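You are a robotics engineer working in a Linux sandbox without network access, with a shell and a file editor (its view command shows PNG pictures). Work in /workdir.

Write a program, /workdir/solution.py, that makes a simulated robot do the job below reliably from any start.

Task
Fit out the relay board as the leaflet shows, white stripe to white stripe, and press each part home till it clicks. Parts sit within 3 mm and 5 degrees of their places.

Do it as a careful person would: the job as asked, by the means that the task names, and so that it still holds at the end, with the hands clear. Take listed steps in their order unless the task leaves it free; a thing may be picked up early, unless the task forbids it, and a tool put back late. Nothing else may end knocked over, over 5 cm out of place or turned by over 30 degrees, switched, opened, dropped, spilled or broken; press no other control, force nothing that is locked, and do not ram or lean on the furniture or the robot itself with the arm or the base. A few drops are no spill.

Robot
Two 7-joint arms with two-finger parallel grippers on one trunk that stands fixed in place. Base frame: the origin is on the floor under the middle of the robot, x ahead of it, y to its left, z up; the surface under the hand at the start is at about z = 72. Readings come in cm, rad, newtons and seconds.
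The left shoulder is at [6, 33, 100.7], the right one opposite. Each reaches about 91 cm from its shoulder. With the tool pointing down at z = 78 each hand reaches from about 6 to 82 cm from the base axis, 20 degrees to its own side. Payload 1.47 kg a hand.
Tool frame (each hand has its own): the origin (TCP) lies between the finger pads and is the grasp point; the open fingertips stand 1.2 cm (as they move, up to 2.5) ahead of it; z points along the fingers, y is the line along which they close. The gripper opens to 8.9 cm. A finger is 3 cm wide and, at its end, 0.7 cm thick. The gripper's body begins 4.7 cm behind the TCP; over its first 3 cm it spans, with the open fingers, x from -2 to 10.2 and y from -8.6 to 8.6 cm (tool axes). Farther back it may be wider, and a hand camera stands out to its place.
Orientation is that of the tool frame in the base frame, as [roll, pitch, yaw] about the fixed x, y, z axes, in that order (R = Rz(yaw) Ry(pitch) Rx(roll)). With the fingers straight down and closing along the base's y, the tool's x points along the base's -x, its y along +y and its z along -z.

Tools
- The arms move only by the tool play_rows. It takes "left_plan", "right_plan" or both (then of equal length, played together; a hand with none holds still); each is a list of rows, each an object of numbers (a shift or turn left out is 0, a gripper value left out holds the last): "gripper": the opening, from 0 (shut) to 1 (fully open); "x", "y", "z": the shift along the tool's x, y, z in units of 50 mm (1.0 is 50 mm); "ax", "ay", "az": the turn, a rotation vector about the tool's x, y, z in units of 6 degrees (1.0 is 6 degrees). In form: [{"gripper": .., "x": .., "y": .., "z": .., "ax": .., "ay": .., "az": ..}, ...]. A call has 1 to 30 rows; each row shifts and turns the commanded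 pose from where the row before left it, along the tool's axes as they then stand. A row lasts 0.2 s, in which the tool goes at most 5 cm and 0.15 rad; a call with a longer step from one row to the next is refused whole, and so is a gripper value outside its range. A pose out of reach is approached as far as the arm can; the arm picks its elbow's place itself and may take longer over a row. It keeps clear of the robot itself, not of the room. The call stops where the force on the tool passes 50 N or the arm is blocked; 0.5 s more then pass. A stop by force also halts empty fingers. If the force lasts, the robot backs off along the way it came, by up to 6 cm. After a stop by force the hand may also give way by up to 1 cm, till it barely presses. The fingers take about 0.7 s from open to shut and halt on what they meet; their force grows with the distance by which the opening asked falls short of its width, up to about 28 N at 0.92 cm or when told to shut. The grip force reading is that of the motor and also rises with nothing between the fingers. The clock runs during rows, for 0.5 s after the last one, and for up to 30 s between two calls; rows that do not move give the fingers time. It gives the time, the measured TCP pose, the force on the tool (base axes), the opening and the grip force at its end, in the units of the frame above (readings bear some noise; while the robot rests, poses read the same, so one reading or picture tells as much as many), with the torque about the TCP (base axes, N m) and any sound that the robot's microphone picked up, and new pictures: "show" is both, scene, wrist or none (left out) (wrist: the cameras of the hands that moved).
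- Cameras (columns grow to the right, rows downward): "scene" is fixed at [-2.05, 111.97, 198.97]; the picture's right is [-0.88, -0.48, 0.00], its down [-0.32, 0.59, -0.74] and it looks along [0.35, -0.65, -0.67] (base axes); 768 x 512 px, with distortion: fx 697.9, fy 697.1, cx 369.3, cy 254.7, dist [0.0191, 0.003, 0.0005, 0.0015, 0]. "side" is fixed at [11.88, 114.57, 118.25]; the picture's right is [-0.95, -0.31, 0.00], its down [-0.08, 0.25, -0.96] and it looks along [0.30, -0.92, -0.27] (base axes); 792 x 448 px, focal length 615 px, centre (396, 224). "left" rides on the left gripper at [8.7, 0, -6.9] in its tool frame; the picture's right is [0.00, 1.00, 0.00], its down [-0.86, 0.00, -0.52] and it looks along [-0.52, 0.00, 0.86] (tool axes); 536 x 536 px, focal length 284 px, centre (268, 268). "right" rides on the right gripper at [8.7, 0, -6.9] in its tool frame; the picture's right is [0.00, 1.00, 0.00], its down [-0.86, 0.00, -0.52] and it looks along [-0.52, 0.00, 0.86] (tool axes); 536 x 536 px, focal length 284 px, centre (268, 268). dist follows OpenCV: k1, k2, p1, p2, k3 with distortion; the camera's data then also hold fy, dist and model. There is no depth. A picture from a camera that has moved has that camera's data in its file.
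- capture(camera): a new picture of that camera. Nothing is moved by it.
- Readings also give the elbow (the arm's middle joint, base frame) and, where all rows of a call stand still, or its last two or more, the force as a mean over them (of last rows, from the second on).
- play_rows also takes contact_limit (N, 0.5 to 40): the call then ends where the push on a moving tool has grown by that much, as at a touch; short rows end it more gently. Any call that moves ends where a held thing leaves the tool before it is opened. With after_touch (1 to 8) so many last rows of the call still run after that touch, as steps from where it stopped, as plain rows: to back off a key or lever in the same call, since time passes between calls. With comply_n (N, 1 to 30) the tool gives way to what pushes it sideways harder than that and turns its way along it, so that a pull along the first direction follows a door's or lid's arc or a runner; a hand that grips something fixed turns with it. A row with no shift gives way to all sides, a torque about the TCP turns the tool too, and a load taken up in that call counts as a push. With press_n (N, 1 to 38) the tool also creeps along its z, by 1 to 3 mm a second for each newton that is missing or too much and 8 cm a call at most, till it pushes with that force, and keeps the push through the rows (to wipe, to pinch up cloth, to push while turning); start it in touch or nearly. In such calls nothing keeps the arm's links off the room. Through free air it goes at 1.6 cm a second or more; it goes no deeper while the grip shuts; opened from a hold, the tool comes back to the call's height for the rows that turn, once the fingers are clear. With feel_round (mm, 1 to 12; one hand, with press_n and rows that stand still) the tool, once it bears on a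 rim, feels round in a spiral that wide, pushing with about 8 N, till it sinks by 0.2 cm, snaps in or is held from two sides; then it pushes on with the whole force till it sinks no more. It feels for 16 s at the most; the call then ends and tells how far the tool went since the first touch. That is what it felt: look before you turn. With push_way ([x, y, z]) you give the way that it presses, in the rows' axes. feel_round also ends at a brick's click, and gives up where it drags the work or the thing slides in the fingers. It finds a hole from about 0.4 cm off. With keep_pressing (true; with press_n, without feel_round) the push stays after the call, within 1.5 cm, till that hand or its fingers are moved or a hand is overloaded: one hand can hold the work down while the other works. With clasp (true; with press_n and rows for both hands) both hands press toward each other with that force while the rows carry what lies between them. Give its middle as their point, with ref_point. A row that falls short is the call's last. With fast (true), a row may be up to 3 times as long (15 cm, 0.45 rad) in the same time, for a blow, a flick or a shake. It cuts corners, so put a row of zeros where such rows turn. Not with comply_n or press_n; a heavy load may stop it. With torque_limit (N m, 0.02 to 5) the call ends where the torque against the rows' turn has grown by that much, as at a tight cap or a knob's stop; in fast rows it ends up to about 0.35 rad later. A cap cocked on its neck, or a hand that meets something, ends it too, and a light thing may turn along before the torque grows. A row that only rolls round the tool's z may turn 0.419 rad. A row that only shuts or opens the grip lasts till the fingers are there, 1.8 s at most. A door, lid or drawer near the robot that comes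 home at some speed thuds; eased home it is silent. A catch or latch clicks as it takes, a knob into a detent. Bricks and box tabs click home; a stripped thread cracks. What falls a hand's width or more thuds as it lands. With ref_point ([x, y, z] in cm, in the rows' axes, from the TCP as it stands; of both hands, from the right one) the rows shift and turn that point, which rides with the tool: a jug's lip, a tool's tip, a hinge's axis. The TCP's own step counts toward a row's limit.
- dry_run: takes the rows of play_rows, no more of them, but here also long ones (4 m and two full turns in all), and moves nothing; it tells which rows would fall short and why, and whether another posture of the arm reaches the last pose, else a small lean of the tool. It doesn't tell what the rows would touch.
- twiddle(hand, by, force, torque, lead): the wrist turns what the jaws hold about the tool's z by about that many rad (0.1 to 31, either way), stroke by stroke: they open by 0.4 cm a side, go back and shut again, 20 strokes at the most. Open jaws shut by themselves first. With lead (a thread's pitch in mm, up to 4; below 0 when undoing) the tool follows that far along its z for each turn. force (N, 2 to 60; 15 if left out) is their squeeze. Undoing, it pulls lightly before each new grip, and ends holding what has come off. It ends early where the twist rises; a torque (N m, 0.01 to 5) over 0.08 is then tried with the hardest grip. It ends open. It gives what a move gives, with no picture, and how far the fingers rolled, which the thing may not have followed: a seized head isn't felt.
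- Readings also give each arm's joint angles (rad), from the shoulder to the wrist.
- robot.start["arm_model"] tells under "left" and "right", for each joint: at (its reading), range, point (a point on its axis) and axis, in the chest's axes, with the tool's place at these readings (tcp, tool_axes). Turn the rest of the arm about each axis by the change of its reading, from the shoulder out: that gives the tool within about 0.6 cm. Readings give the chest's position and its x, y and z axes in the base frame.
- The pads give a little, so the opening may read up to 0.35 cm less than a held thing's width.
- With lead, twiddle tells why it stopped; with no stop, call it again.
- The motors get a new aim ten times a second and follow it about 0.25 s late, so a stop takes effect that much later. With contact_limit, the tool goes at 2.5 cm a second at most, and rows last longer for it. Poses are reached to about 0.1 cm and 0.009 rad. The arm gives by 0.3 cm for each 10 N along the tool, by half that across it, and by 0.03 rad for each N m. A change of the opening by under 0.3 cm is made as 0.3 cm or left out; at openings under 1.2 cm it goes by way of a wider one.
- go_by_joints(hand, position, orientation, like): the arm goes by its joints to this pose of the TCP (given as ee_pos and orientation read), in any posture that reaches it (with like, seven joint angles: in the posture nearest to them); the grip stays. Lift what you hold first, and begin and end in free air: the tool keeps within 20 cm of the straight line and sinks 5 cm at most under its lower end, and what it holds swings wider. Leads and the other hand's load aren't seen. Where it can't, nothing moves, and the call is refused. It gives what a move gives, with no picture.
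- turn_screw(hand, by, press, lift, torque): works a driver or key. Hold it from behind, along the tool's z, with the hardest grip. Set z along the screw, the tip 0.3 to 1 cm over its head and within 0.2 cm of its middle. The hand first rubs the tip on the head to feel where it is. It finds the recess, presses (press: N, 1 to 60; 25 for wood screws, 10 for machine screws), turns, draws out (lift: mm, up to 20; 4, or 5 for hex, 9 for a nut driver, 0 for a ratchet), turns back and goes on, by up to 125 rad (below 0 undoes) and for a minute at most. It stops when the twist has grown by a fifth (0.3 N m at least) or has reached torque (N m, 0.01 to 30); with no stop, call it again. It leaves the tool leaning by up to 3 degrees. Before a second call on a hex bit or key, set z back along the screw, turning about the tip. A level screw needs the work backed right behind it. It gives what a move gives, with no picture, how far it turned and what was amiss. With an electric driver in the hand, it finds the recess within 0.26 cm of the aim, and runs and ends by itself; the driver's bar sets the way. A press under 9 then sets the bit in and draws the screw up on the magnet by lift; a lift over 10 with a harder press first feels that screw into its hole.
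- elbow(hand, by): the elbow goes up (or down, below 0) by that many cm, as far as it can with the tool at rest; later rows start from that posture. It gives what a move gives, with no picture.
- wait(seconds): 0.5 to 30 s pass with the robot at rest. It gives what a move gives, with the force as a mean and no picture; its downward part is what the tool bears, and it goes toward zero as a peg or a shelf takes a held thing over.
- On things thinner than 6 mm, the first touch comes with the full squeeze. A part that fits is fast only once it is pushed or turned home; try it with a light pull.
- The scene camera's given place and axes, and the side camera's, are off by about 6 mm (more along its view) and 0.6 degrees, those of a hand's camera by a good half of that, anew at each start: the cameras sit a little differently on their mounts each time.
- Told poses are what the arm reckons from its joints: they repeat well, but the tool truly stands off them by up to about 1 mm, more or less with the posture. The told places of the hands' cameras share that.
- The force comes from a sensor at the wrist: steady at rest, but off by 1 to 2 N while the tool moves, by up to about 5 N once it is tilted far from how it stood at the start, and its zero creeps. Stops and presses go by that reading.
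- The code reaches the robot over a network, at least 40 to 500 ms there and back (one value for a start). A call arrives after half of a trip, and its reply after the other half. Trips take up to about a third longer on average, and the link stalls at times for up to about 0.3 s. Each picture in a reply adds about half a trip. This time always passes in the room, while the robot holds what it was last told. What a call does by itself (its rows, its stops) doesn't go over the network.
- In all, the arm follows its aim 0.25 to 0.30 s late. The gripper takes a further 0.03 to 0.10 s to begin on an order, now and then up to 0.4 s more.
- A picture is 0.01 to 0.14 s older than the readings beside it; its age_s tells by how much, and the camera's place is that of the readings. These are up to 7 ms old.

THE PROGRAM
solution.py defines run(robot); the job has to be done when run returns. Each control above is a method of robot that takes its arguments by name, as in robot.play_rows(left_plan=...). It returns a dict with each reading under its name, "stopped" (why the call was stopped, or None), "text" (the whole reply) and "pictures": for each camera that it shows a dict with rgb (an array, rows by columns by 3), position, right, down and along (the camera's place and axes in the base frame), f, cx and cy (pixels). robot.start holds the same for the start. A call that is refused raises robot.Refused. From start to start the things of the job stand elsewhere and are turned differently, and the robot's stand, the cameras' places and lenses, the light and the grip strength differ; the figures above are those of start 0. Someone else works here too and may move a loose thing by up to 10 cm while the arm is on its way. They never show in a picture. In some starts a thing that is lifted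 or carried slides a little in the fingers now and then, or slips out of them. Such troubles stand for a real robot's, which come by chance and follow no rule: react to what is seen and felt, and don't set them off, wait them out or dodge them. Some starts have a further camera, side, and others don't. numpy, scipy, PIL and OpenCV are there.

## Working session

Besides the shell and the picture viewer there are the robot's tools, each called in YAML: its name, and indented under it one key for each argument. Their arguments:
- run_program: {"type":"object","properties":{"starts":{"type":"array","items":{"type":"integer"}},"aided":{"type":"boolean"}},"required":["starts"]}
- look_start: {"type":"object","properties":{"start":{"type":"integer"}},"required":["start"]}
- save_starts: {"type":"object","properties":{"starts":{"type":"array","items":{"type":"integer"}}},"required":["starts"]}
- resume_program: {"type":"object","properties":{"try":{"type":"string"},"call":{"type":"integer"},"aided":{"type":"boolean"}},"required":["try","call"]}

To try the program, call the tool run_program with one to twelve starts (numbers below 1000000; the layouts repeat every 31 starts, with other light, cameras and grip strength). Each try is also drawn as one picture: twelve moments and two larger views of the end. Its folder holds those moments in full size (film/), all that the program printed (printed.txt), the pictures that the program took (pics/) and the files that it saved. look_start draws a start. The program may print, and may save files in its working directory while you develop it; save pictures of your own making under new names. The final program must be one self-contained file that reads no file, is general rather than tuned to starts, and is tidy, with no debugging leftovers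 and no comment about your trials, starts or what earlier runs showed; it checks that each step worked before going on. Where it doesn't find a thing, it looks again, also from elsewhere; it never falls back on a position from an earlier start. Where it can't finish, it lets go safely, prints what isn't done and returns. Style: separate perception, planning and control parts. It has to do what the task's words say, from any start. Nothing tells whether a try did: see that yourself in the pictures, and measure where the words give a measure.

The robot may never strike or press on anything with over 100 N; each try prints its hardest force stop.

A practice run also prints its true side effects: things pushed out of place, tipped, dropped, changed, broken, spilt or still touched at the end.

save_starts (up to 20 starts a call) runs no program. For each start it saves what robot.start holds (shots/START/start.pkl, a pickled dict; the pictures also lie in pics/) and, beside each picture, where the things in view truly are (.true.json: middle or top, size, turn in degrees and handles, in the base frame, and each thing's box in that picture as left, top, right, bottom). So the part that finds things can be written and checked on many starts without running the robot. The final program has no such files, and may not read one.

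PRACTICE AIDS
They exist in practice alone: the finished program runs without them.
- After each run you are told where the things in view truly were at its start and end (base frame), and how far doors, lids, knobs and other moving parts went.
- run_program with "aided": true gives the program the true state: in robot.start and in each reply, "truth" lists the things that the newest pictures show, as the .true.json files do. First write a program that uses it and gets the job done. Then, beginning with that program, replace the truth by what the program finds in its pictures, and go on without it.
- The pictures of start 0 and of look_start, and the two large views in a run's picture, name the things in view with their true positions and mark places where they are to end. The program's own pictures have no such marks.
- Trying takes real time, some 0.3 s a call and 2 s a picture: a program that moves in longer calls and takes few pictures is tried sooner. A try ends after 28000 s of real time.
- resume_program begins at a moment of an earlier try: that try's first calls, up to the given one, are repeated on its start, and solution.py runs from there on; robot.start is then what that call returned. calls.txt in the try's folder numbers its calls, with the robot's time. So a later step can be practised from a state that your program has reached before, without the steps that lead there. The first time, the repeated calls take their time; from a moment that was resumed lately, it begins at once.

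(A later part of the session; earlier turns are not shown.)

```bash
cd /workdir/dev/src; cat b_models.py f_scene.py
```

```text
# ======================================================================================
# What the things look like
# ======================================================================================

HANDS = ("left", "right")
OTHER = {"left": "right", "right": "left"}
TABLE_GUESS = 72.0
WORK_AREA = ((20, 95), (-75, 55))
FULL_OPEN = 8.88
PAD_HALF = 1.5

# The board's frame lies level with the socket tops; x points to the sockets' white stripes.
SOCKET_HEIGHT = 2.65
SOCKET_HALF = 1.654
PCB_LEVEL = -1.55
SOCKETS = {"MAIN": (3.3, 8.1), "COIL 1": (3.3, 2.7), "COIL 2": (3.3, -2.7), "COIL 3": (3.3, -8.1),
           "24 V IN": (-3.3, 6.8), "FUSE": (-3.3, 0.0), "4700 uF": (-3.3, -6.8)}
LEAFLET_ORDER = [("red relay", "MAIN"), ("blue relay", "COIL 1"), ("blue relay", "COIL 2"),
                 ("blue relay", "COIL 3"), ("terminal block", "24 V IN"), ("fuse", "FUSE"),
                 ("capacitor", "4700 uF")]
PCB_X, PCB_Y = (-7.25, 7.75), (-11.5, 11.5)
BOARD = [span((-7.7, 8.3), (-13.5, 13.5), (-SOCKET_HEIGHT, -2.25), "grey"),
         span(PCB_X, PCB_Y, (PCB_LEVEL - 0.16, PCB_LEVEL), "pcb")]
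BOARD += [span((x - SOCKET_HALF, x + SOCKET_HALF), (y - SOCKET_HALF, y + SOCKET_HALF),
               (PCB_LEVEL, 0), "socket") for x, y in SOCKETS.values()]

# The holders' and the leaflet's frames lie on the table, the leaflet's at the middle of its foot.
HOLDER = span((-6.25, 6.25), (-5.5, 5.5), (0, 1.6), "holder")
LEAFLET_SLOPE = turn(Y, 27)
LEAFLET, = placed(LEAFLET_SLOPE, [span((0, 14), (-21, 21), (0, 30), "clutter")])
CLUTTER_HEIGHT = 7.0


def board_outline():
    """Rows of (point, direction, sign); the sign is 1 where the left side is the brighter."""
    rows = [(rectangle(PCB_X, PCB_Y, PCB_LEVEL, 1.2), 0)]
    for name, (x, y) in SOCKETS.items():
        across = (y - SOCKET_HALF, y + SOCKET_HALF)
        rows.append((rectangle((x - SOCKET_HALF, x + SOCKET_HALF), across, 0, 0.6), 0))
        if name != "FUSE":
            rows.append((rectangle((x + 1.26, x + 1.632), (y - 1.318, y + 1.318), 0.01, 0.45), 1))
    return np.concatenate([np.c_[edge, np.full(len(edge), sign)] for edge, sign in rows])


BOARD_OUTLINE = board_outline()


def fingertip(width):
    """How far the fingertips stand ahead of the TCP at this opening."""
    return np.sqrt(5.5 ** 2 - (width / 2 - 0.8935) ** 2) - 3.004


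def finger_boxes(width):
    tip, inner, boxes = fingertip(width), width / 2, []
    for half, y, z in ((PAD_HALF, (inner, inner + 0.7), (tip - 3.7, tip)),
                       (0.9, (inner + 0.7, inner + 1.4), (tip - 3.7, tip - 0.75)),
                       (1.5, (inner + 0.4, inner + 2.2), (tip - 5.0, tip - 3.7)),
                       (1.7, (inner + 0.2, inner + 3.6), (tip - 6.4, tip - 5.0)),
                       (1.9, (inner * 0.7, max(6.4, inner + 4.1)), (-9.0, tip - 6.4))):
        boxes += [span((-half, half), np.multiply(side, y), z, "hand") for side in (1, -1)]
    return boxes


HAND_BODY = [span((-2.0, 2.0), (-5.2, 5.2), (-7.0, -4.7), "hand"),
             span((-3.75, 3.75), (-5.2, 5.2), (-15.0, -7.0), "hand"),
             span((-6.0, -3.75), (-1.8, 1.8), (-15.0, -8.3), "hand")]
HAND_CAMERA = span((3.75, 11.2), (-2.4, 2.4), (-11.0, -4.7), "hand")


def hand_boxes(width):
    return finger_boxes(width) + HAND_BODY + [HAND_CAMERA]


def pad_outline():
    """Edges of the open fingers that stand out in the hand's own camera."""
    y, z = FULL_OPEN / 2, fingertip(FULL_OPEN)
    edges = np.r_[segment((-1.1, y + 0.068, z), (1.0, y + 0.068, z)),
                  segment((-1.5, y + 0.028, z - 3.0), (-1.5, y + 0.028, z - 0.4)),
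                  segment((1.5, y + 0.62, z - 0.123), (1.5, y + 0.3, z - 0.123), 0.1),
                  segment((1.5, y + 0.763, z - 0.9), (1.5, y + 0.763, z - 0.1))]
    return np.c_[np.r_[edges, edges * [1, -1, 1, 1, -1, 1]], np.zeros(2 * len(edges))]


BLADE_LENGTH = 1.1
BODY, GREY = 0, 1


class Kind:
    """A kind of part. Its frame lies in the body's middle; z points to its top, x to its stripe.

    half is the body's half size. Blades are (x, y, half size in x, half size in y). rolls are the
    turns about z that leave the body as it is, which only the stripe tells apart. covers is how
    much of the body the pads take at the pin end and at the top.
    """

    def __init__(self, name, paint, half, blades, rolls, covers, **details):
        self.name, self.paint, self.half, self.covers = name, paint, np.array(half), covers
        self.rolls, self.round, self.rocks = np.array(rolls), len(rolls) > 4, "rim" in details
        x, y, self.top = half
        self.blades = [span((a - dx, a + dx), (b - dy, b + dy), (-self.top - BLADE_LENGTH, -self.top),
                            "part") for a, b, dx, dy in blades]
        self.hull = [Box(np.eye(4), self.half, "part")]
        self.edges, self.skin = [], []
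        if self.round:
            self.shape_can(**details)
        else:
            self.shape_block(**details)
        for blade in self.blades:
            self.add_box(blade, GREY, 0.25)
        self.edges, self.skin = np.concatenate(self.edges), np.concatenate(self.skin)
        self.boxes = self.hull + self.blades
        self.corners = np.concatenate([carry(b.pose, SIGNS * b.half) for b in self.boxes])
        points = np.concatenate([box_skin(box, 0.3) for box in self.boxes])
        outer = np.min([box_distance(box, points) for box in self.hull], 0) > -0.02
        self.surface = points[outer][np.unique(np.round(points[outer] * 6), True, axis=0)[1]]

    def add_edges(self, edges, sign=0):
        self.edges.append(np.c_[edges, np.full(len(edges), sign)])

    def add_skin(self, points, normals, area, paint):
        """Rows of (point, normal times area, paint)."""
        self.skin.append(np.c_[points, np.broadcast_to(normals * area, points.shape),
                               np.full(len(points), paint)])

    def add_box(self, box, paint, pitch=0.4, lids=(1, -1)):
        faces = [(axis, side) for axis in (0, 1) for side in (1, -1)] + [(2, side) for side in lids]
        for axis, side in faces:
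            area = 4 * np.prod(np.delete(box.half, axis))
            if area > 0.2:
                counts = np.ceil(2 * box.half / pitch)
                axes = [(2 * np.arange(n) + 1) / n - 1 for n in counts]
                axes[axis] = [side]
                grid = np.stack(np.meshgrid(*axes), -1).reshape(-1, 3) * box.half
                self.add_skin(carry(box.pose, grid), side * np.eye(3)[axis], area / len(grid), paint)
        corners = carry(box.pose, SIGNS * box.half)
        for i, j in itertools.combinations(range(8), 2):
            along = np.nonzero(SIGNS[i] != SIGNS[j])[0]
            if len(along) == 1 and box.half[along[0]] > 0.15:
                if along[0] == 2 or SIGNS[i, 2] in lids or SIGNS[i, 2] > 0:
                    self.add_edges(segment(corners[i], corners[j], 0.22))

    def shape_block(self, stripe=None, base=0.0, rim=None):
        x, y, top = self.half
        shoulder = top - (rim[2] if rim else 0)
        self.add_box(span((-x, x), (-y, y), (base - top, shoulder)), BODY,
                     lids=[1] * (not rim) + [-1] * (not base))
        if base:
            self.add_box(span((-x, x), (-y, y), (-top, base - top)), GREY, lids=[-1])
        if rim:
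            self.hull.append(span((-rim[0], rim[0]), (-rim[1], rim[1]), (shoulder, top), "part"))
            self.add_box(self.hull[-1], BODY)
        self.stripe = np.zeros((0, 6))
        if stripe:
            across, along = stripe[:2], (-stripe[2], stripe[2])
            self.add_edges(rectangle(across, along, top, 0.22), 1)
            line = segment((np.mean(across), along[0], top), (np.mean(across), along[1], top), 0.2)
            self.stripe = np.c_[line[:, :3], np.tile(Z, (len(line), 1))]

    def shape_can(self, stripe, chamfer, disc):
        radius, _, top = self.half
        facet = [radius * np.cos(np.pi / 16), radius * np.sin(np.pi / 16), top]
        self.hull = [Box(turn(Z, angle), np.array(facet), "part") for angle in np.arange(0, 180, 22.5)]
        out = turn(Z, np.arange(5, 360, 10))[:, :3, 0]
        for ring, z, sign in ((radius, -top, 0), (radius - chamfer, top - chamfer, 0), (disc, top, 1)):
            self.add_edges(np.c_[ring * out + z * Z, np.cross(Z, out)], sign)
        for ring, z, area in ((0.4 * radius, -top, 0.2), (0.8 * radius, -top, 0.39), (radius, top, 0.15)):
            self.add_skin(ring * out[::3] + z * Z, np.sign(z) * Z, area, GREY)
        for z in np.linspace(-0.9, 0.9, 10) * top:
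            self.add_skin(radius * out[::2] + z * Z, out[::2], 4 * np.pi * radius * top / 180, GREY)
        for side in (1, -1):
            foot = radius * turn(Z, side * stripe)[:3, 0]
            ends = [foot - top * Z, foot + (top - 3 * chamfer) * Z, foot * disc / radius + top * Z]
            self.add_edges(segment(*ends[:2][::side], 0.25), 1)
            self.add_edges(segment(*[end + chamfer * Z for end in ends[1:][::side]], 0.1, 0.2), 1)
        out = turn(Z, np.linspace(-0.85, 0.85, 7) * stripe)[:, :3, 0]
        self.stripe = np.concatenate([np.c_[radius * out + z * top * Z, out] for z in (-0.6, 0, 0.6)]
                                     + [np.c_[(radius + disc) / 2 * out + top * Z, unit(out / 3 + Z)]])

    def nearest(self, pose, expected):
        """The pose, or its twin if the part has no stripe and that is nearer to what is expected."""
        twins = [pose] if len(self.stripe) else pose @ turn(Z, self.rolls)
        return min(twins, key=lambda twin: apart(twin, expected)[1])

    def outline(self, eye):
        """The edges that show from an eye given in the part's frame."""
        core = placed(np.eye(4), self.hull, -0.1 if self.round else -0.015)
        edges = self.edges[~hidden(self.edges[:, :3], eye, core)]
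        radius, distance = self.half[0], np.hypot(*eye[:2])
        if not self.round or distance < 1.5 * radius:
            return edges
        angles = np.arctan2(eye[1], eye[0]) + np.array([1, -1]) * np.arccos(radius / distance)
        feet = radius * turn(Z, np.degrees(angles))[:, :3, 0]
        sides = np.concatenate([segment(p - self.top * Z, p + self.top * Z, 0.2) for p in feet])
        return np.r_[edges, np.c_[sides, np.zeros(len(sides))]]


RELAY = dict(half=(1.38, 1.38, 1.34), rolls=(0, 90, 180, 270), covers=(1.2, 1.1), base=0.25,
             stripe=(0.72, 1.2, 1.2),
             blades=[(0.87, 0, 0.04, 0.315), (0, 0.84, 0.315, 0.04), (0, -0.84, 0.315, 0.04),
                     (-0.7, 0, 0.315, 0.04)])
KINDS = {kind.name: kind for kind in (
    Kind("red relay", "red", **RELAY),
    Kind("blue relay", "blue", **RELAY),
    Kind("terminal block", "green", (0.725, 1.293, 1.045), rolls=(0, 180), covers=(0.8, 0.9),
         blades=[(0.27, 0, 0.04, 0.2), (-0.15, 0.8, 0.2, 0.04), (-0.15, -0.8, 0.2, 0.04)],
         stripe=(0.38, 0.64, 1.17)),
    Kind("fuse", "yellow", (0.4, 1.44, 1.085), rolls=(0, 180), covers=(0.9, 0.9),
         blades=[(0, 0.8, 0.04, 0.4), (0, -0.8, 0.04, 0.4)], rim=(0.595, 1.48, 0.38)),
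    Kind("capacitor", "grey", (1.49, 1.49, 1.99), rolls=range(0, 360, 4), covers=(2.0, 1.6),
         blades=[(0, 0.5, 0.25, 0.04), (0, -0.6, 0.04, 0.25)], stripe=27, chamfer=0.06, disc=1.175))}
# ======================================================================================
# Perception: what is known of the table and the things on it
# ======================================================================================


class Part:
    """A part that has been seen: loose on the table, held in a hand or seated."""

    def __init__(self, kind, pose):
        self.kind, self.pose, self.state, self.failures = kind, pose, "loose", 0

    @property
    def place(self):
        return self.pose[:3, 3]

    @property
    def boxes(self):
        return placed(self.pose, self.kind.boxes)


class Room:
    """The board, the parts and all that the arms have to keep clear of."""

    def __init__(self, wall, rng):
        self.wall, self.rng, self.table = wall, rng, TABLE_GUESS
        self.board, self.fixtures, self.clutter, self.parts = None, [], [], []
        self.unexplored = [span((66, 120), (-80, 80), (0, 100)), self.slab(10)]
        self.grid = ground_grid(*WORK_AREA, self.table, 0.5)
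        self.bare = self.seen = np.zeros(self.grid.shape[:2])
        self.in_use = np.ones(self.grid.shape[:2], bool)

    def slab(self, height):
        return span((15, 130), (-100, 130), (0, self.table + height))

    def known(self, but=None):
        """Boxes of the things that pictures are expected to show."""
        parts = [part for part in self.parts if part is not but and part.state != "held"]
        return self.fixtures + [box for part in parts for box in part.boxes]

    def obstacles(self, but=None):
        wall = span((-60, 130), (self.wall - 30, self.wall), (0, 200))
        return self.known(but) + self.clutter + self.unexplored + [wall]

    def seat(self, kind, socket, board=None):
        """The pose of a part that sits in its socket."""
        return (self.board if board is None else board) @ shift(*SOCKETS[socket], kind.top)

    def set_board(self, board):
        self.board, self.table = board, board[2, 3] - SOCKET_HEIGHT
        self.fixtures = placed(board, BOARD) + self.fixtures[len(BOARD):]
        if self.unexplored:
            behind = board @ shift(10, 0, -SOCKET_HEIGHT) @ LEAFLET_SLOPE
            self.unexplored = placed(behind, [span((0, 30), (-80, 80), (0, 32))]) + [self.slab(7)]

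    def find_fixtures(self, views):
        leaflet = find_leaflet(views, self.board, self.rng)
        self.fixtures = placed(self.board, BOARD) + placed(leaflet, [LEAFLET])
        for holder in find_holders(views, self.board, self.rng):
            self.fixtures += placed(holder, [HOLDER])
        self.unexplored = []

    def map_table(self, views):
        """Notes where the table is bare; the wall is at its right end, and the rest is clutter."""
        for view in views:
            is_open = np.float32(~view.silhouette(view.hands + self.known(), 0.3))
            brown = likeness(cv2.GaussianBlur(view.colours(), (0, 0), 1.0), "brown")
            pixels = view.project(self.grid)
            self.seen = self.seen + (lookup(is_open, pixels) > 0.5)
            self.bare = self.bare + (lookup(brown * is_open, pixels) > 0.5)
        x, y = self.grid[..., 0], self.grid[..., 1]
        length = 0.5 * ((self.bare > 0.5 * self.seen) & (x > 32) & (x < 75)).sum(0)
        ends = y[0][(y[0] < self.board[1, 3] - 20) & (length < 8)]
        self.wall = min(self.wall, ends.max(initial=y.min()))
        explained = y < self.wall + 1
        for box in self.fixtures:
            explained |= box_distance(box, self.grid + 0.1 * Z) < 2
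            explained |= box_distance(box, self.grid + 8 * Z) < 0
        cluttered = ndimage.binary_opening((self.bare == 0) & ~explained, np.ones((11, 11)))
        self.in_use, self.clutter = ~ndimage.binary_dilation(cluttered, iterations=3), []
        self.in_use &= y > self.wall + 1
        for j in range(0, cluttered.shape[1], 5):
            strip = cluttered[:, j:j + 5].any(1) & (x[:, 0] > 32)
            for run, in ndimage.find_objects(ndimage.label(strip)[0]):
                self.clutter.append(span(x[[run.start, run.stop - 1], 0], y[0, j] + np.array([0, 2.5]),
                                         (0, self.table + CLUTTER_HEIGHT)))

    def loose(self, kind):
        return [part for part in self.parts if part.kind is kind and part.state == "loose"]

    def missing(self, kind):
        wanted = sum(name == kind.name for name, _ in LEAFLET_ORDER)
        return wanted - sum(part.kind is kind for part in self.parts)

    def finder(self, kind, place, views, but=None):
        return Finder(kind, place, views, self.known(but), self.table, self.rng)

    def find_parts(self, views):
        """Adds the parts that the views show and that aren't yet listed."""
        for kind in filter(self.missing, KINDS.values()):
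            evidences = [Evidence(view, self.known(), self.table) for view in views]
            grid = self.grid + np.multiply.outer(kind.half.min() + np.array([0.3, 1.6, 3]), Z)[:, None, None]
            doubtful = []
            for place in vote(kind, evidences, grid, self.in_use, self.missing(kind) + 4):
                chosen = best_views(views, place, self.known(), 3)
                if self.missing(kind) and len(chosen) > 1 and self.vacant(place):
                    sighting = self.finder(kind, place, chosen).anyhow(place)
                    if convincing(sighting) and sighting.support > 0.6:
                        self.add(kind, sighting.pose)
                    elif convincing(sighting):
                        doubtful.append(sighting)
            for sighting in sorted(doubtful, key=merit, reverse=True):
                self.add(kind, sighting.pose)

    def vacant(self, place):
        return all(box_distance(box, place) > 0.3 for box in self.known())

    def add(self, kind, pose):
        if self.missing(kind) and self.vacant(pose[:3, 3]):
            self.parts.append(Part(kind, pose))

    def check_parts(self, views, parts, afresh=None):
        """Refits those of the loose parts that the views show, and strikes off any that is gone."""
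        for part in [part for part in parts if part.state == "loose"]:
            chosen = best_views(views, part.place, self.known(part), 3)
            if len(chosen) > 1:
                finder = self.finder(part.kind, part.place, chosen, part)
                sighting = finder.near(part.pose)
                if part is afresh or not convincing(sighting):
                    sighting = max(sighting, finder.anyhow(part.place), key=merit)
                part.pose = sighting.pose
                if not convincing(sighting):
                    self.parts.remove(part)
```

run_program:
  starts: [1,3,6,10]
  aided: true

```text
start 1: the program ran to its end; ended at 845 s after 384 calls; force stops 0; side effects: none; picture: runs/017_start1/film.png
truly, at the start (base frame, cm): red relay middle [68.9, -17.9, 73.4], turned -8.0 degrees; blue relay middle [65.2, 11.3, 73.9], turned 90.0 degrees; blue relay middle [70.2, 13.1, 73.5], turned 82.0 degrees; blue relay middle [63.8, -38.3, 73.4], turned 52.0 degrees; terminal block middle [45.9, -2.4, 72.7], turned 65.0 degrees; yellow fuse middle [70.6, 2.8, 72.8], turned 121.0 degrees; large capacitor middle [61.4, -17.3, 73.5], turned -84.0 degrees; left parts holder middle [58.0, 20.5, 72.8], turned -90.0 degrees; right parts holder middle [58.0, -24.5, 72.8], turned -90.0 degrees; new coil middle [56.5, 42.5, 74.5], turned -65.0 degrees
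truly, at the end (base frame, cm): red relay middle [64.5, 6.2, 75.5], turned -90.0 degrees; blue relay middle [64.5, -4.7, 75.5], turned -90.0 degrees; blue relay middle [64.4, -10.1, 75.6], turned -90.0 degrees; blue relay middle [64.5, 0.7, 75.5], turned -90.0 degrees; terminal block middle [57.9, 4.8, 75.2], turned -90.0 degrees; yellow fuse middle [57.9, -2.0, 75.2], turned -90.0 degrees; large capacitor middle [57.9, -8.8, 76.1], turned -90.0 degrees; new coil middle [56.5, 42.5, 74.5], turned -65.0 degrees; right parts holder middle [58.0, -24.5, 72.8], turned -90.0 degrees; left parts holder middle [58.0, 20.5, 72.8], turned -90.0 degrees
MAIN: the red relay slipped out of the right hand
COIL 1: the blue relay has moved
FUSE: something is in the way above FUSE
FUSE: the fuse isn't where it was
FUSE: the fuse isn't where it was
All parts are pressed home.

start 3: the program ran to its end; ended at 813 s after 315 calls; force stops 0; side effects: none; picture: runs/017_start3/film.png
truly, at the start (base frame, cm): red relay middle [69.1, -22.0, 73.4], turned -85.0 degrees; blue relay middle [48.5, 2.3, 73.4], turned 161.0 degrees; blue relay middle [37.0, 19.3, 73.4], turned 126.0 degrees; blue relay middle [48.8, -10.3, 73.4], turned 148.0 degrees; terminal block middle [53.3, 11.6, 73.1], turned -79.0 degrees; yellow fuse middle [71.2, -7.7, 72.5], turned 166.0 degrees; large capacitor middle [63.6, -17.0, 73.5], turned -98.0 degrees; left parts holder middle [58.0, 20.5, 72.8], turned -90.0 degrees; right parts holder middle [58.0, -24.5, 72.8], turned -90.0 degrees; new coil middle [56.5, 42.5, 74.5], turned -65.0 degrees
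truly, at the end (base frame, cm): red relay middle [64.6, 6.1, 75.5], turned -90.0 degrees; blue relay middle [64.5, 0.8, 75.5], turned -90.0 degrees; blue relay middle [64.5, -10.0, 75.5], turned -90.0 degrees; blue relay middle [64.5, -4.6, 75.5], turned -90.0 degrees; terminal block middle [57.9, 4.8, 75.2], turned -90.0 degrees; yellow fuse middle [57.9, -2.0, 75.2], turned -90.0 degrees; large capacitor middle [57.9, -8.8, 76.1], turned -90.0 degrees; new coil middle [56.5, 42.5, 74.5], turned -65.0 degrees; right parts holder middle [58.0, -24.5, 72.8], turned -90.0 degrees; left parts holder middle [58.0, 20.5, 72.8], turned -90.0 degrees; star knob middle [56.2, 65.0, 80.3], turned -90.0 degrees; coil clamp middle [61.5, 65.0, 79.9], turned -90.0 degrees
FUSE: the fuse slipped out of the right hand
4700 uF: the capacitor is caught on something
All parts are pressed home.

start 6: the program ran to its end; ended at 570 s after 266 calls; force stops 0; side effects: none; picture: runs/017_start6/film.png
truly, at the start (base frame, cm): red relay middle [71.0, -21.9, 73.4], turned 19.0 degrees; blue relay middle [71.8, 13.1, 73.4], turned 121.0 degrees; blue relay middle [42.4, 4.2, 73.4], turned 9.0 degrees; blue relay middle [42.2, -15.6, 73.4], turned -74.0 degrees; terminal block middle [48.6, -0.8, 72.7], turned -26.0 degrees; yellow fuse middle [40.6, 20.2, 72.5], turned 126.0 degrees; large capacitor middle [56.9, -25.8, 73.9], turned -78.0 degrees; left parts holder middle [58.0, 10.5, 72.8], turned -90.0 degrees; new coil middle [56.5, 32.5, 74.5], turned -65.0 degrees; right parts holder middle [58.0, -34.5, 72.8], turned -90.0 degrees
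truly, at the end (base frame, cm): red relay middle [64.6, -3.9, 75.5], turned -90.0 degrees; blue relay middle [64.5, -14.7, 75.5], turned -90.0 degrees; blue relay middle [64.5, -20.0, 75.5], turned -90.0 degrees; blue relay middle [64.5, -9.2, 75.5], turned -90.0 degrees; terminal block middle [57.9, -5.2, 75.2], turned -90.0 degrees; yellow fuse middle [57.9, -12.0, 75.2], turned -90.0 degrees; large capacitor middle [57.9, -18.8, 76.1], turned -89.0 degrees; new coil middle [56.5, 32.5, 74.5], turned -65.0 degrees; right parts holder middle [58.0, -34.5, 72.8], turned -90.0 degrees; star knob middle [56.2, 55.0, 80.3], turned -90.0 degrees; coil clamp middle [61.5, 55.0, 79.9], turned -90.0 degrees; burnt coil middle [61.5, 55.0, 76.1], turned -90.0 degrees; left parts holder middle [58.0, 10.5, 72.8], turned -90.0 degrees; star knob middle [66.8, 55.0, 80.3], turned -90.0 degrees
All parts are pressed home.

start 10: the program ran to its end; ended at 587 s after 284 calls; force stops 0; side effects: none; picture: runs/017_start10/film.png
truly, at the start (base frame, cm): red relay middle [67.8, -32.0, 73.4], turned -179.0 degrees; blue relay middle [53.0, 0.4, 73.8], turned -178.0 degrees; blue relay middle [67.4, 23.8, 73.4], turned 79.0 degrees; blue relay middle [47.0, -15.8, 73.4], turned 87.0 degrees; terminal block middle [58.9, 6.1, 73.3], turned 163.0 degrees; yellow fuse middle [52.5, -9.5, 72.9], turned -100.0 degrees; large capacitor middle [58.2, -21.6, 73.7], turned -139.0 degrees; left parts holder middle [58.0, 15.5, 72.8], turned -90.0 degrees; new coil middle [56.5, 37.5, 74.5], turned -65.0 degrees; right parts holder middle [58.0, -29.5, 72.8], turned -90.0 degrees; leaflet middle [82.5, 2.4, 85.3], turned -85.0 degrees
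truly, at the end (base frame, cm): red relay middle [64.5, 1.1, 75.5], turned -90.0 degrees; blue relay middle [64.5, -9.7, 75.5], turned -90.0 degrees; blue relay middle [64.5, -15.1, 75.5], turned -90.0 degrees; blue relay middle [64.5, -4.3, 75.5], turned -90.0 degrees; terminal block middle [57.9, -0.2, 75.2], turned -90.0 degrees; yellow fuse middle [57.9, -7.0, 75.2], turned -90.0 degrees; large capacitor middle [57.9, -13.8, 76.1], turned -90.0 degrees; new coil middle [56.5, 37.5, 74.5], turned -65.0 degrees; right parts holder middle [58.0, -29.5, 72.8], turned -90.0 degrees; left parts holder middle [58.0, 15.5, 72.8], turned -90.0 degrees
All parts are pressed home.
```

```bash
cd /workdir/dev; cat lg.sh; grep -n "SETBACK\|REFUSED" ../runs/017_start*/log.txt | cut -c1-250; cat src/e_parts.py
```

```text
#!/bin/bash
# lg.sh RUN FROM TO : compact log
awk -v a=$2 -v b=$3 '$1>=a && $1<=b' /workdir/runs/$1/log.txt | sed 's/  */ /g; s/stopped in row [0-9]* ([a-z]* hand)//; s/cpu [0-9.]*//; s/; the command.*//' | cut -c1-175
../runs/017_start1/log.txt:44: 47  117.1   < SETBACK pick the red relay slipped out of the right hand
../runs/017_start1/log.txt:112: 91  206.2   < SETBACK pick the blue relay has moved
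../runs/017_start1/log.txt:382:282  618.6     < SETBACK line_up something is in the way above FUSE
../runs/017_start1/log.txt:383:282  618.6   < SETBACK insert something is in the way above FUSE
../runs/017_start1/log.txt:400:293  644.0     < SETBACK inspect the fuse isn't where it was
../runs/017_start1/log.txt:401:293  644.0   < SETBACK pick the fuse isn't where it was
../runs/017_start1/log.txt:418:303  674.2     < SETBACK inspect the fuse isn't where it was
../runs/017_start1/log.txt:419:303  674.2   < SETBACK pick the fuse isn't where it was
../runs/017_start3/log.txt:292:213  543.2   < SETBACK set_down the fuse slipped out of the right hand
../runs/017_start3/log.txt:364:265  684.6   < SETBACK pick the capacitor is caught on something
../runs/017_start6/log.txt:353:254  550.2     REFUSED go_by_joints it found no way there; nothing moved
# ======================================================================================
# Perception: the parts
# ======================================================================================

SURFACES = ("table", "grey", "pcb", "socket", "holder", "clutter", "hand", "part")
PLAIN_STRIPE = 0.15
COLOUR_BINS = (np.array([-1.5, -2.0, 1.5]), np.array([0.03, 0.03, 0.12]), (100, 100, 36))


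class Evidence:
    """What a picture's pixels say for something standing in front of the known things."""

    def __init__(self, view, known, table, place=None, radius=7.0):
        self.view, self.low, high = view, np.zeros(2, int), view.size
        if place is not None:
            middle = view.project(place)
            reach = radius * view.focal / np.linalg.norm(place - view.eye)
            self.low = np.clip(middle - reach, 0, view.size - 8).astype(int)
            high = np.clip(middle + reach, self.low + 8, view.size).astype(int)
        window = np.s_[self.low[1]:high[1], self.low[0]:high[0]]
        pixels = np.stack(np.meshgrid(*map(np.arange, self.low, high)), -1)
        rays = np.dstack([(pixels - view.centre) / view.focal, np.ones(pixels.shape[:2])])
        rays = rays @ view.pose[:3, :3].T
        self.depth = (view.eye[2] - table) / np.maximum(-rays[..., 2], 1e-3)
        surface = np.zeros(self.depth.shape, int)
        for box in known + view.hands:
            covered = np.nonzero(view.silhouette([box])[window])
            depth = cast(view.eye, rays[covered], box)
            nearer = depth < self.depth[covered]
            covered = covered[0][nearer], covered[1][nearer]
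            self.depth[covered], surface[covered] = depth[nearer], SURFACES.index(box.paint)
        self.colours = view.colours()[window]
        self.novelty = np.zeros(surface.shape, np.float32)
        for index in np.unique(surface):
            self.novelty[surface == index] = rarity(self.colours[surface == index])

    def support(self, paint):
        """From -1 where a pixel isn't of this paint to 1 where it is and the background isn't."""
        return likeness(self.colours, paint) * (1 + self.novelty) - 1

    def read(self, points):
        """Rows and columns of the points' pixels, and whether each point is in sight."""
        seen = carry(inverse(self.view.pose), points)
        pixels = np.rint(self.view.pixels(seen) - self.low).astype(int)
        kept = np.clip(pixels, 0, np.array(self.depth.shape[::-1]) - 1)
        at = kept[..., 1], kept[..., 0]
        return at, (kept == pixels).all(-1) & (seen[..., 2] < self.depth[at] + 0.4) & (seen[..., 2] > 2)


def rarity(colours):
    """Near 1 for the colours that few of the given ones share."""
    low, step, shape = COLOUR_BINS
    bins = np.clip((colours - low) / step, 0, np.array(shape) - 1).astype(int)
    bins -= bins.min(0)
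    counts = np.zeros(bins.max(0) + 1, np.float32)
    np.add.at(counts, tuple(bins.T), 1 / (len(bins) * step.prod()))
    density = ndimage.gaussian_filter(counts, (0.8, 0.8, 1.5), mode="constant")[tuple(bins.T)]
    return 1 / (1 + (density / 15) ** 2)


def part_score(kind, evidences):
    """A function that gives, for poses of a part, the area that it explains in each picture."""
    layers = [np.dstack([e.support(kind.paint), e.support("grey")]) for e in evidences]
    points, normals, paints = kind.skin[:, :3], kind.skin[:, 3:6], kind.skin[:, 6].astype(int)
    below = points[:, 2] < -kind.top - 0.01

    def score(poses):
        total, world = [], carry(poses, points)
        for evidence, layer in zip(evidences, layers):
            eye = carry(inverse(poses), evidence.view.eye[None])
            rays = unit(eye - points)
            area = np.maximum(0, (rays * normals).sum(-1))
            rise = (-kind.top - points[below, 2:]) / np.maximum(rays[:, below, 2:], 1e-3)
            through = points[below, :2] + rise * rays[:, below, :2]
            area[:, below] *= 2 * (np.abs(through) > kind.half[:2]).any(-1)
            at, in_sight = evidence.read(world)
            total.append((area * in_sight * layer[(*at, paints)]).sum(1))
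        return np.array(total)

    return score


def vote(kind, evidences, grid, allowed, count):
    """The likeliest places of a part on a grid of points, from how it looks in several views."""
    total, seen = 0, 1.0
    for evidence in evidences:
        at, in_sight = evidence.read(grid)
        total = total + in_sight * np.maximum(evidence.support(kind.paint)[at], 0)
        seen = seen + in_sight
    share = total / seen
    width = 0.55 * np.sqrt(kind.half[1] * kind.top) / 0.5
    blob = ndimage.gaussian_filter(share, (0, width, width))
    blob -= 0.7 * ndimage.gaussian_filter(share, (0, 3 * width, 3 * width))
    blob, places = blob * allowed, []
    while len(places) < count and blob.max() > 0.06:
        places.append(grid[np.unravel_index(blob.argmax(), blob.shape)])
        blob[np.linalg.norm(grid[..., :2] - places[-1][:2], axis=-1) < 2.5] = 0
    return places


def visible_outline(kind, pose, view, known):
    outline = kind.outline(carry(inverse(pose), view.eye))
    cover = [box for box in known + view.hands if box.paint != "pcb"]
    return outline[~hidden(carry(pose, outline[:, :3]), view.eye, cover)]


def fit_part(kind, pose, views, known, reaches, leeway=(0.5, 0.5, 0.5, 0.15, 0.15, 0.15)):
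    return fit_edges(pose, views, lambda view, pose: visible_outline(kind, pose, view, known),
                     reaches, leeway)


def pad_frame(kind, pose, closing):
    """A frame in a pinched part whose y is square to the two faces that lie on the pads."""
    x, y, _ = closing @ pose[:3, :3]
    roll = np.degrees(np.arctan2(-x, y))
    return turn(Z, roll if kind.round else 90 * np.round(roll / 90))


def settled(kind, pose, tool):
    """The pose that a part takes when the pads of this tool shut on it."""
    closing = tool[:3, 1]
    across = (pose @ pad_frame(kind, pose, closing))[:3, 1]
    squared = Rotation.align_vectors(closing, across)[0].as_matrix() @ pose[:3, :3]
    return frame(squared, pose[:3, 3] + closing * ((tool - pose)[:3, 3] @ closing))


def fit_pinched(kind, pose, tool, views):
    """Fits a part that lies flat on both pads; one with a narrow rim may rock between them."""
    pads = pad_frame(kind, pose, tool[:3, 1])

    def outline_of(view, pose):
        outline = visible_outline(kind, pose @ inverse(pads), view, [])
        return np.c_[outline[:, :3] @ pads[:3, :3], outline[:, 3:6] @ pads[:3, :3], outline[:, 6]]

    start = frame(settled(kind, pose, tool)[:3, :3], pose[:3, 3]) @ pads
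    leeway = [0.3, 0.3, 0.3, 0.03 if kind.rocks else 0.004, 0.03, 0.05 if kind.round else 0.003]
    fit = fit_edges(start, views, outline_of, (3, 2, 1.5), leeway)
    return fit._replace(pose=fit.pose @ inverse(pads))


def find_stripe(kind, pose, evidences):
    """The pose turned so that x points to the white stripe, and by how much that turn wins."""
    if not len(kind.stripe):
        return pose, 1.0
    poses = pose @ turn(Z, kind.rolls)
    points = carry(poses, kind.stripe[:, :3])
    normals = kind.stripe[:, 3:] @ np.swapaxes(poses[:, :3, :3], 1, 2)
    whites, weights = [], []
    for evidence in evidences:
        at, in_sight = evidence.read(points)
        facing = (unit(evidence.view.eye - points) * normals).sum(-1)
        weight = in_sight * np.clip(4 * facing - 0.8, 0, 1)
        red, blue, bright = np.moveaxis(evidence.colours[at], -1, 0)
        white = bright - (red + blue) / 3 + np.minimum(np.minimum(red, blue), 0)
        whites.append(white - (white * weight).sum(0) / (weight.sum(0) + 1e-6))
        weights.append(weight)
    white, weight = np.hstack(whites), np.hstack(weights)
    total = weight.sum(1) + 2
    mean = (white * weight).sum(1) / total
    whiteness = mean - 0.6 * np.sqrt(((white - mean[:, None]) ** 2 * weight).sum(1) / total)
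    best = whiteness.argmax()
    away = np.abs((kind.rolls - kind.rolls[best] + 180) % 360 - 180) > 45
    lead = whiteness[best] - whiteness[away].max()
    return (poses[best] if lead > PLAIN_STRIPE else pose), lead


Sighting = namedtuple("Sighting", "pose fill support stripe")
QUARTER_TURNS = frame(Rotation.create_group("O").as_matrix())
RESTING_TURNS = (turn(Z, np.arange(0, 360, 15))[:, None] @ np.r_[
    turn(Y, 90) @ turn(Z, np.arange(0, 360, 90)), turn(Y, np.array([0, 180]))]).reshape(-1, 4, 4)
NUDGE = np.array([0.3, 0.3, 0.3, 0.1, 0.1, 0.1])


class Finder:
    """Finds the pose of a part that is near a place in some views."""

    def __init__(self, kind, place, views, known, table, rng):
        self.kind, self.views, self.known, self.table, self.rng = kind, views, known, table, rng
        self.evidences = [Evidence(view, known, table, place) for view in views]
        self.areas = part_score(kind, self.evidences)

    def score(self, poses):
        sunk = self.table - 0.1 - carry(poses, self.kind.corners)[..., 2].min(1)
        return self.areas(poses).mean(0) - 5 * np.maximum(sunk, 0)

    def polish(self, pose):
        """The sighting that results from laying the outline on the edges near a pose."""
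        scale = min(view.focal / np.linalg.norm(view.eye - pose[:3, 3]) for view in self.views)
        wide = float(np.clip(round(0.35 * scale), 3, 8))
        pose = fit_part(self.kind, pose, self.views, self.known, (wide, 0.7 * wide)).pose
        for reaches in ((3.5, 2.5), (2, 1.5)):
            pose, stripe = find_stripe(self.kind, pose, self.evidences)
            pose, _, support = fit_part(self.kind, pose, self.views, self.known, reaches)
        fill = self.areas(pose[None])[:, 0] / (4 * self.kind.half[1] * self.kind.top)
        return Sighting(pose, fill, support, stripe)

    def near(self, pose):
        """The sighting near a known pose."""
        found, _ = climb(self.score, pose[None], NUDGE, self.rng, 6, 120)
        return max(map(self.polish, (pose, found)), key=merit)

    def anyhow(self, place):
        """The sighting near a place, whichever way the part lies."""
        guesses = shift(place) @ RESTING_TURNS
        guesses = frame(position=self.rng.normal(size=(len(guesses), 3)) * 0.5) @ guesses
        pose, _ = climb(self.score, guesses, 2 * NUDGE, self.rng, 5, 120)
        rivals = np.r_[pose @ QUARTER_TURNS, shift(pose[:3, 3]) @ RESTING_TURNS]
        axes = rivals[:, :3, 2]
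        sector = np.round(np.arctan2(axes[:, 1], axes[:, 0]) * 4 / np.pi) % 8
        sector = np.where(np.abs(axes[:, 2]) > 0.7, 9 + np.sign(axes[:, 2]), sector)
        firsts = [climb(self.score, rivals[sector == s], NUDGE, self.rng, 3, 60) for s in set(sector)]
        firsts.sort(key=lambda found: -found[1])
        finals = [climb(self.score, p[None], 0.7 * NUDGE, self.rng, 4, 80)[0] for p, _ in firsts[:3]]
        best = max(map(self.polish, finals), key=merit)
        flips = best.pose @ turn(X, 180) @ turn(Z, self.kind.rolls)
        return max(best, self.polish(flips[self.score(flips).argmax()]), key=merit)


def merit(sighting):
    return sighting.fill.mean() + sighting.support


def convincing(sighting):
    return sighting.support > 0.48 and sighting.fill.min() > 0.1 and sighting.fill.mean() > 0.3


def best_views(views, place, known, count):
    """Near views, from different sides, in which nothing known hides a place."""
    around = place + np.r_[np.eye(3), -np.eye(3)[:2]]
    worth, chosen = np.zeros(len(views)), []
    for i, view in enumerate(views):
        in_sight = view.inside(view.project(around), 8) & ~hidden(around, view.eye, known + view.hands)
        worth[i] = in_sight.mean() ** 3 / np.linalg.norm(view.eye - place)
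    rays = unit(np.array([view.eye for view in views]) - place)
    while len(chosen) < count and worth.max() > 0.002:
        chosen.append(worth.argmax())
        worth *= np.minimum(1, np.linalg.norm(rays - rays[chosen[-1]], axis=1) / 0.6)
    return [views[i] for i in chosen]
```

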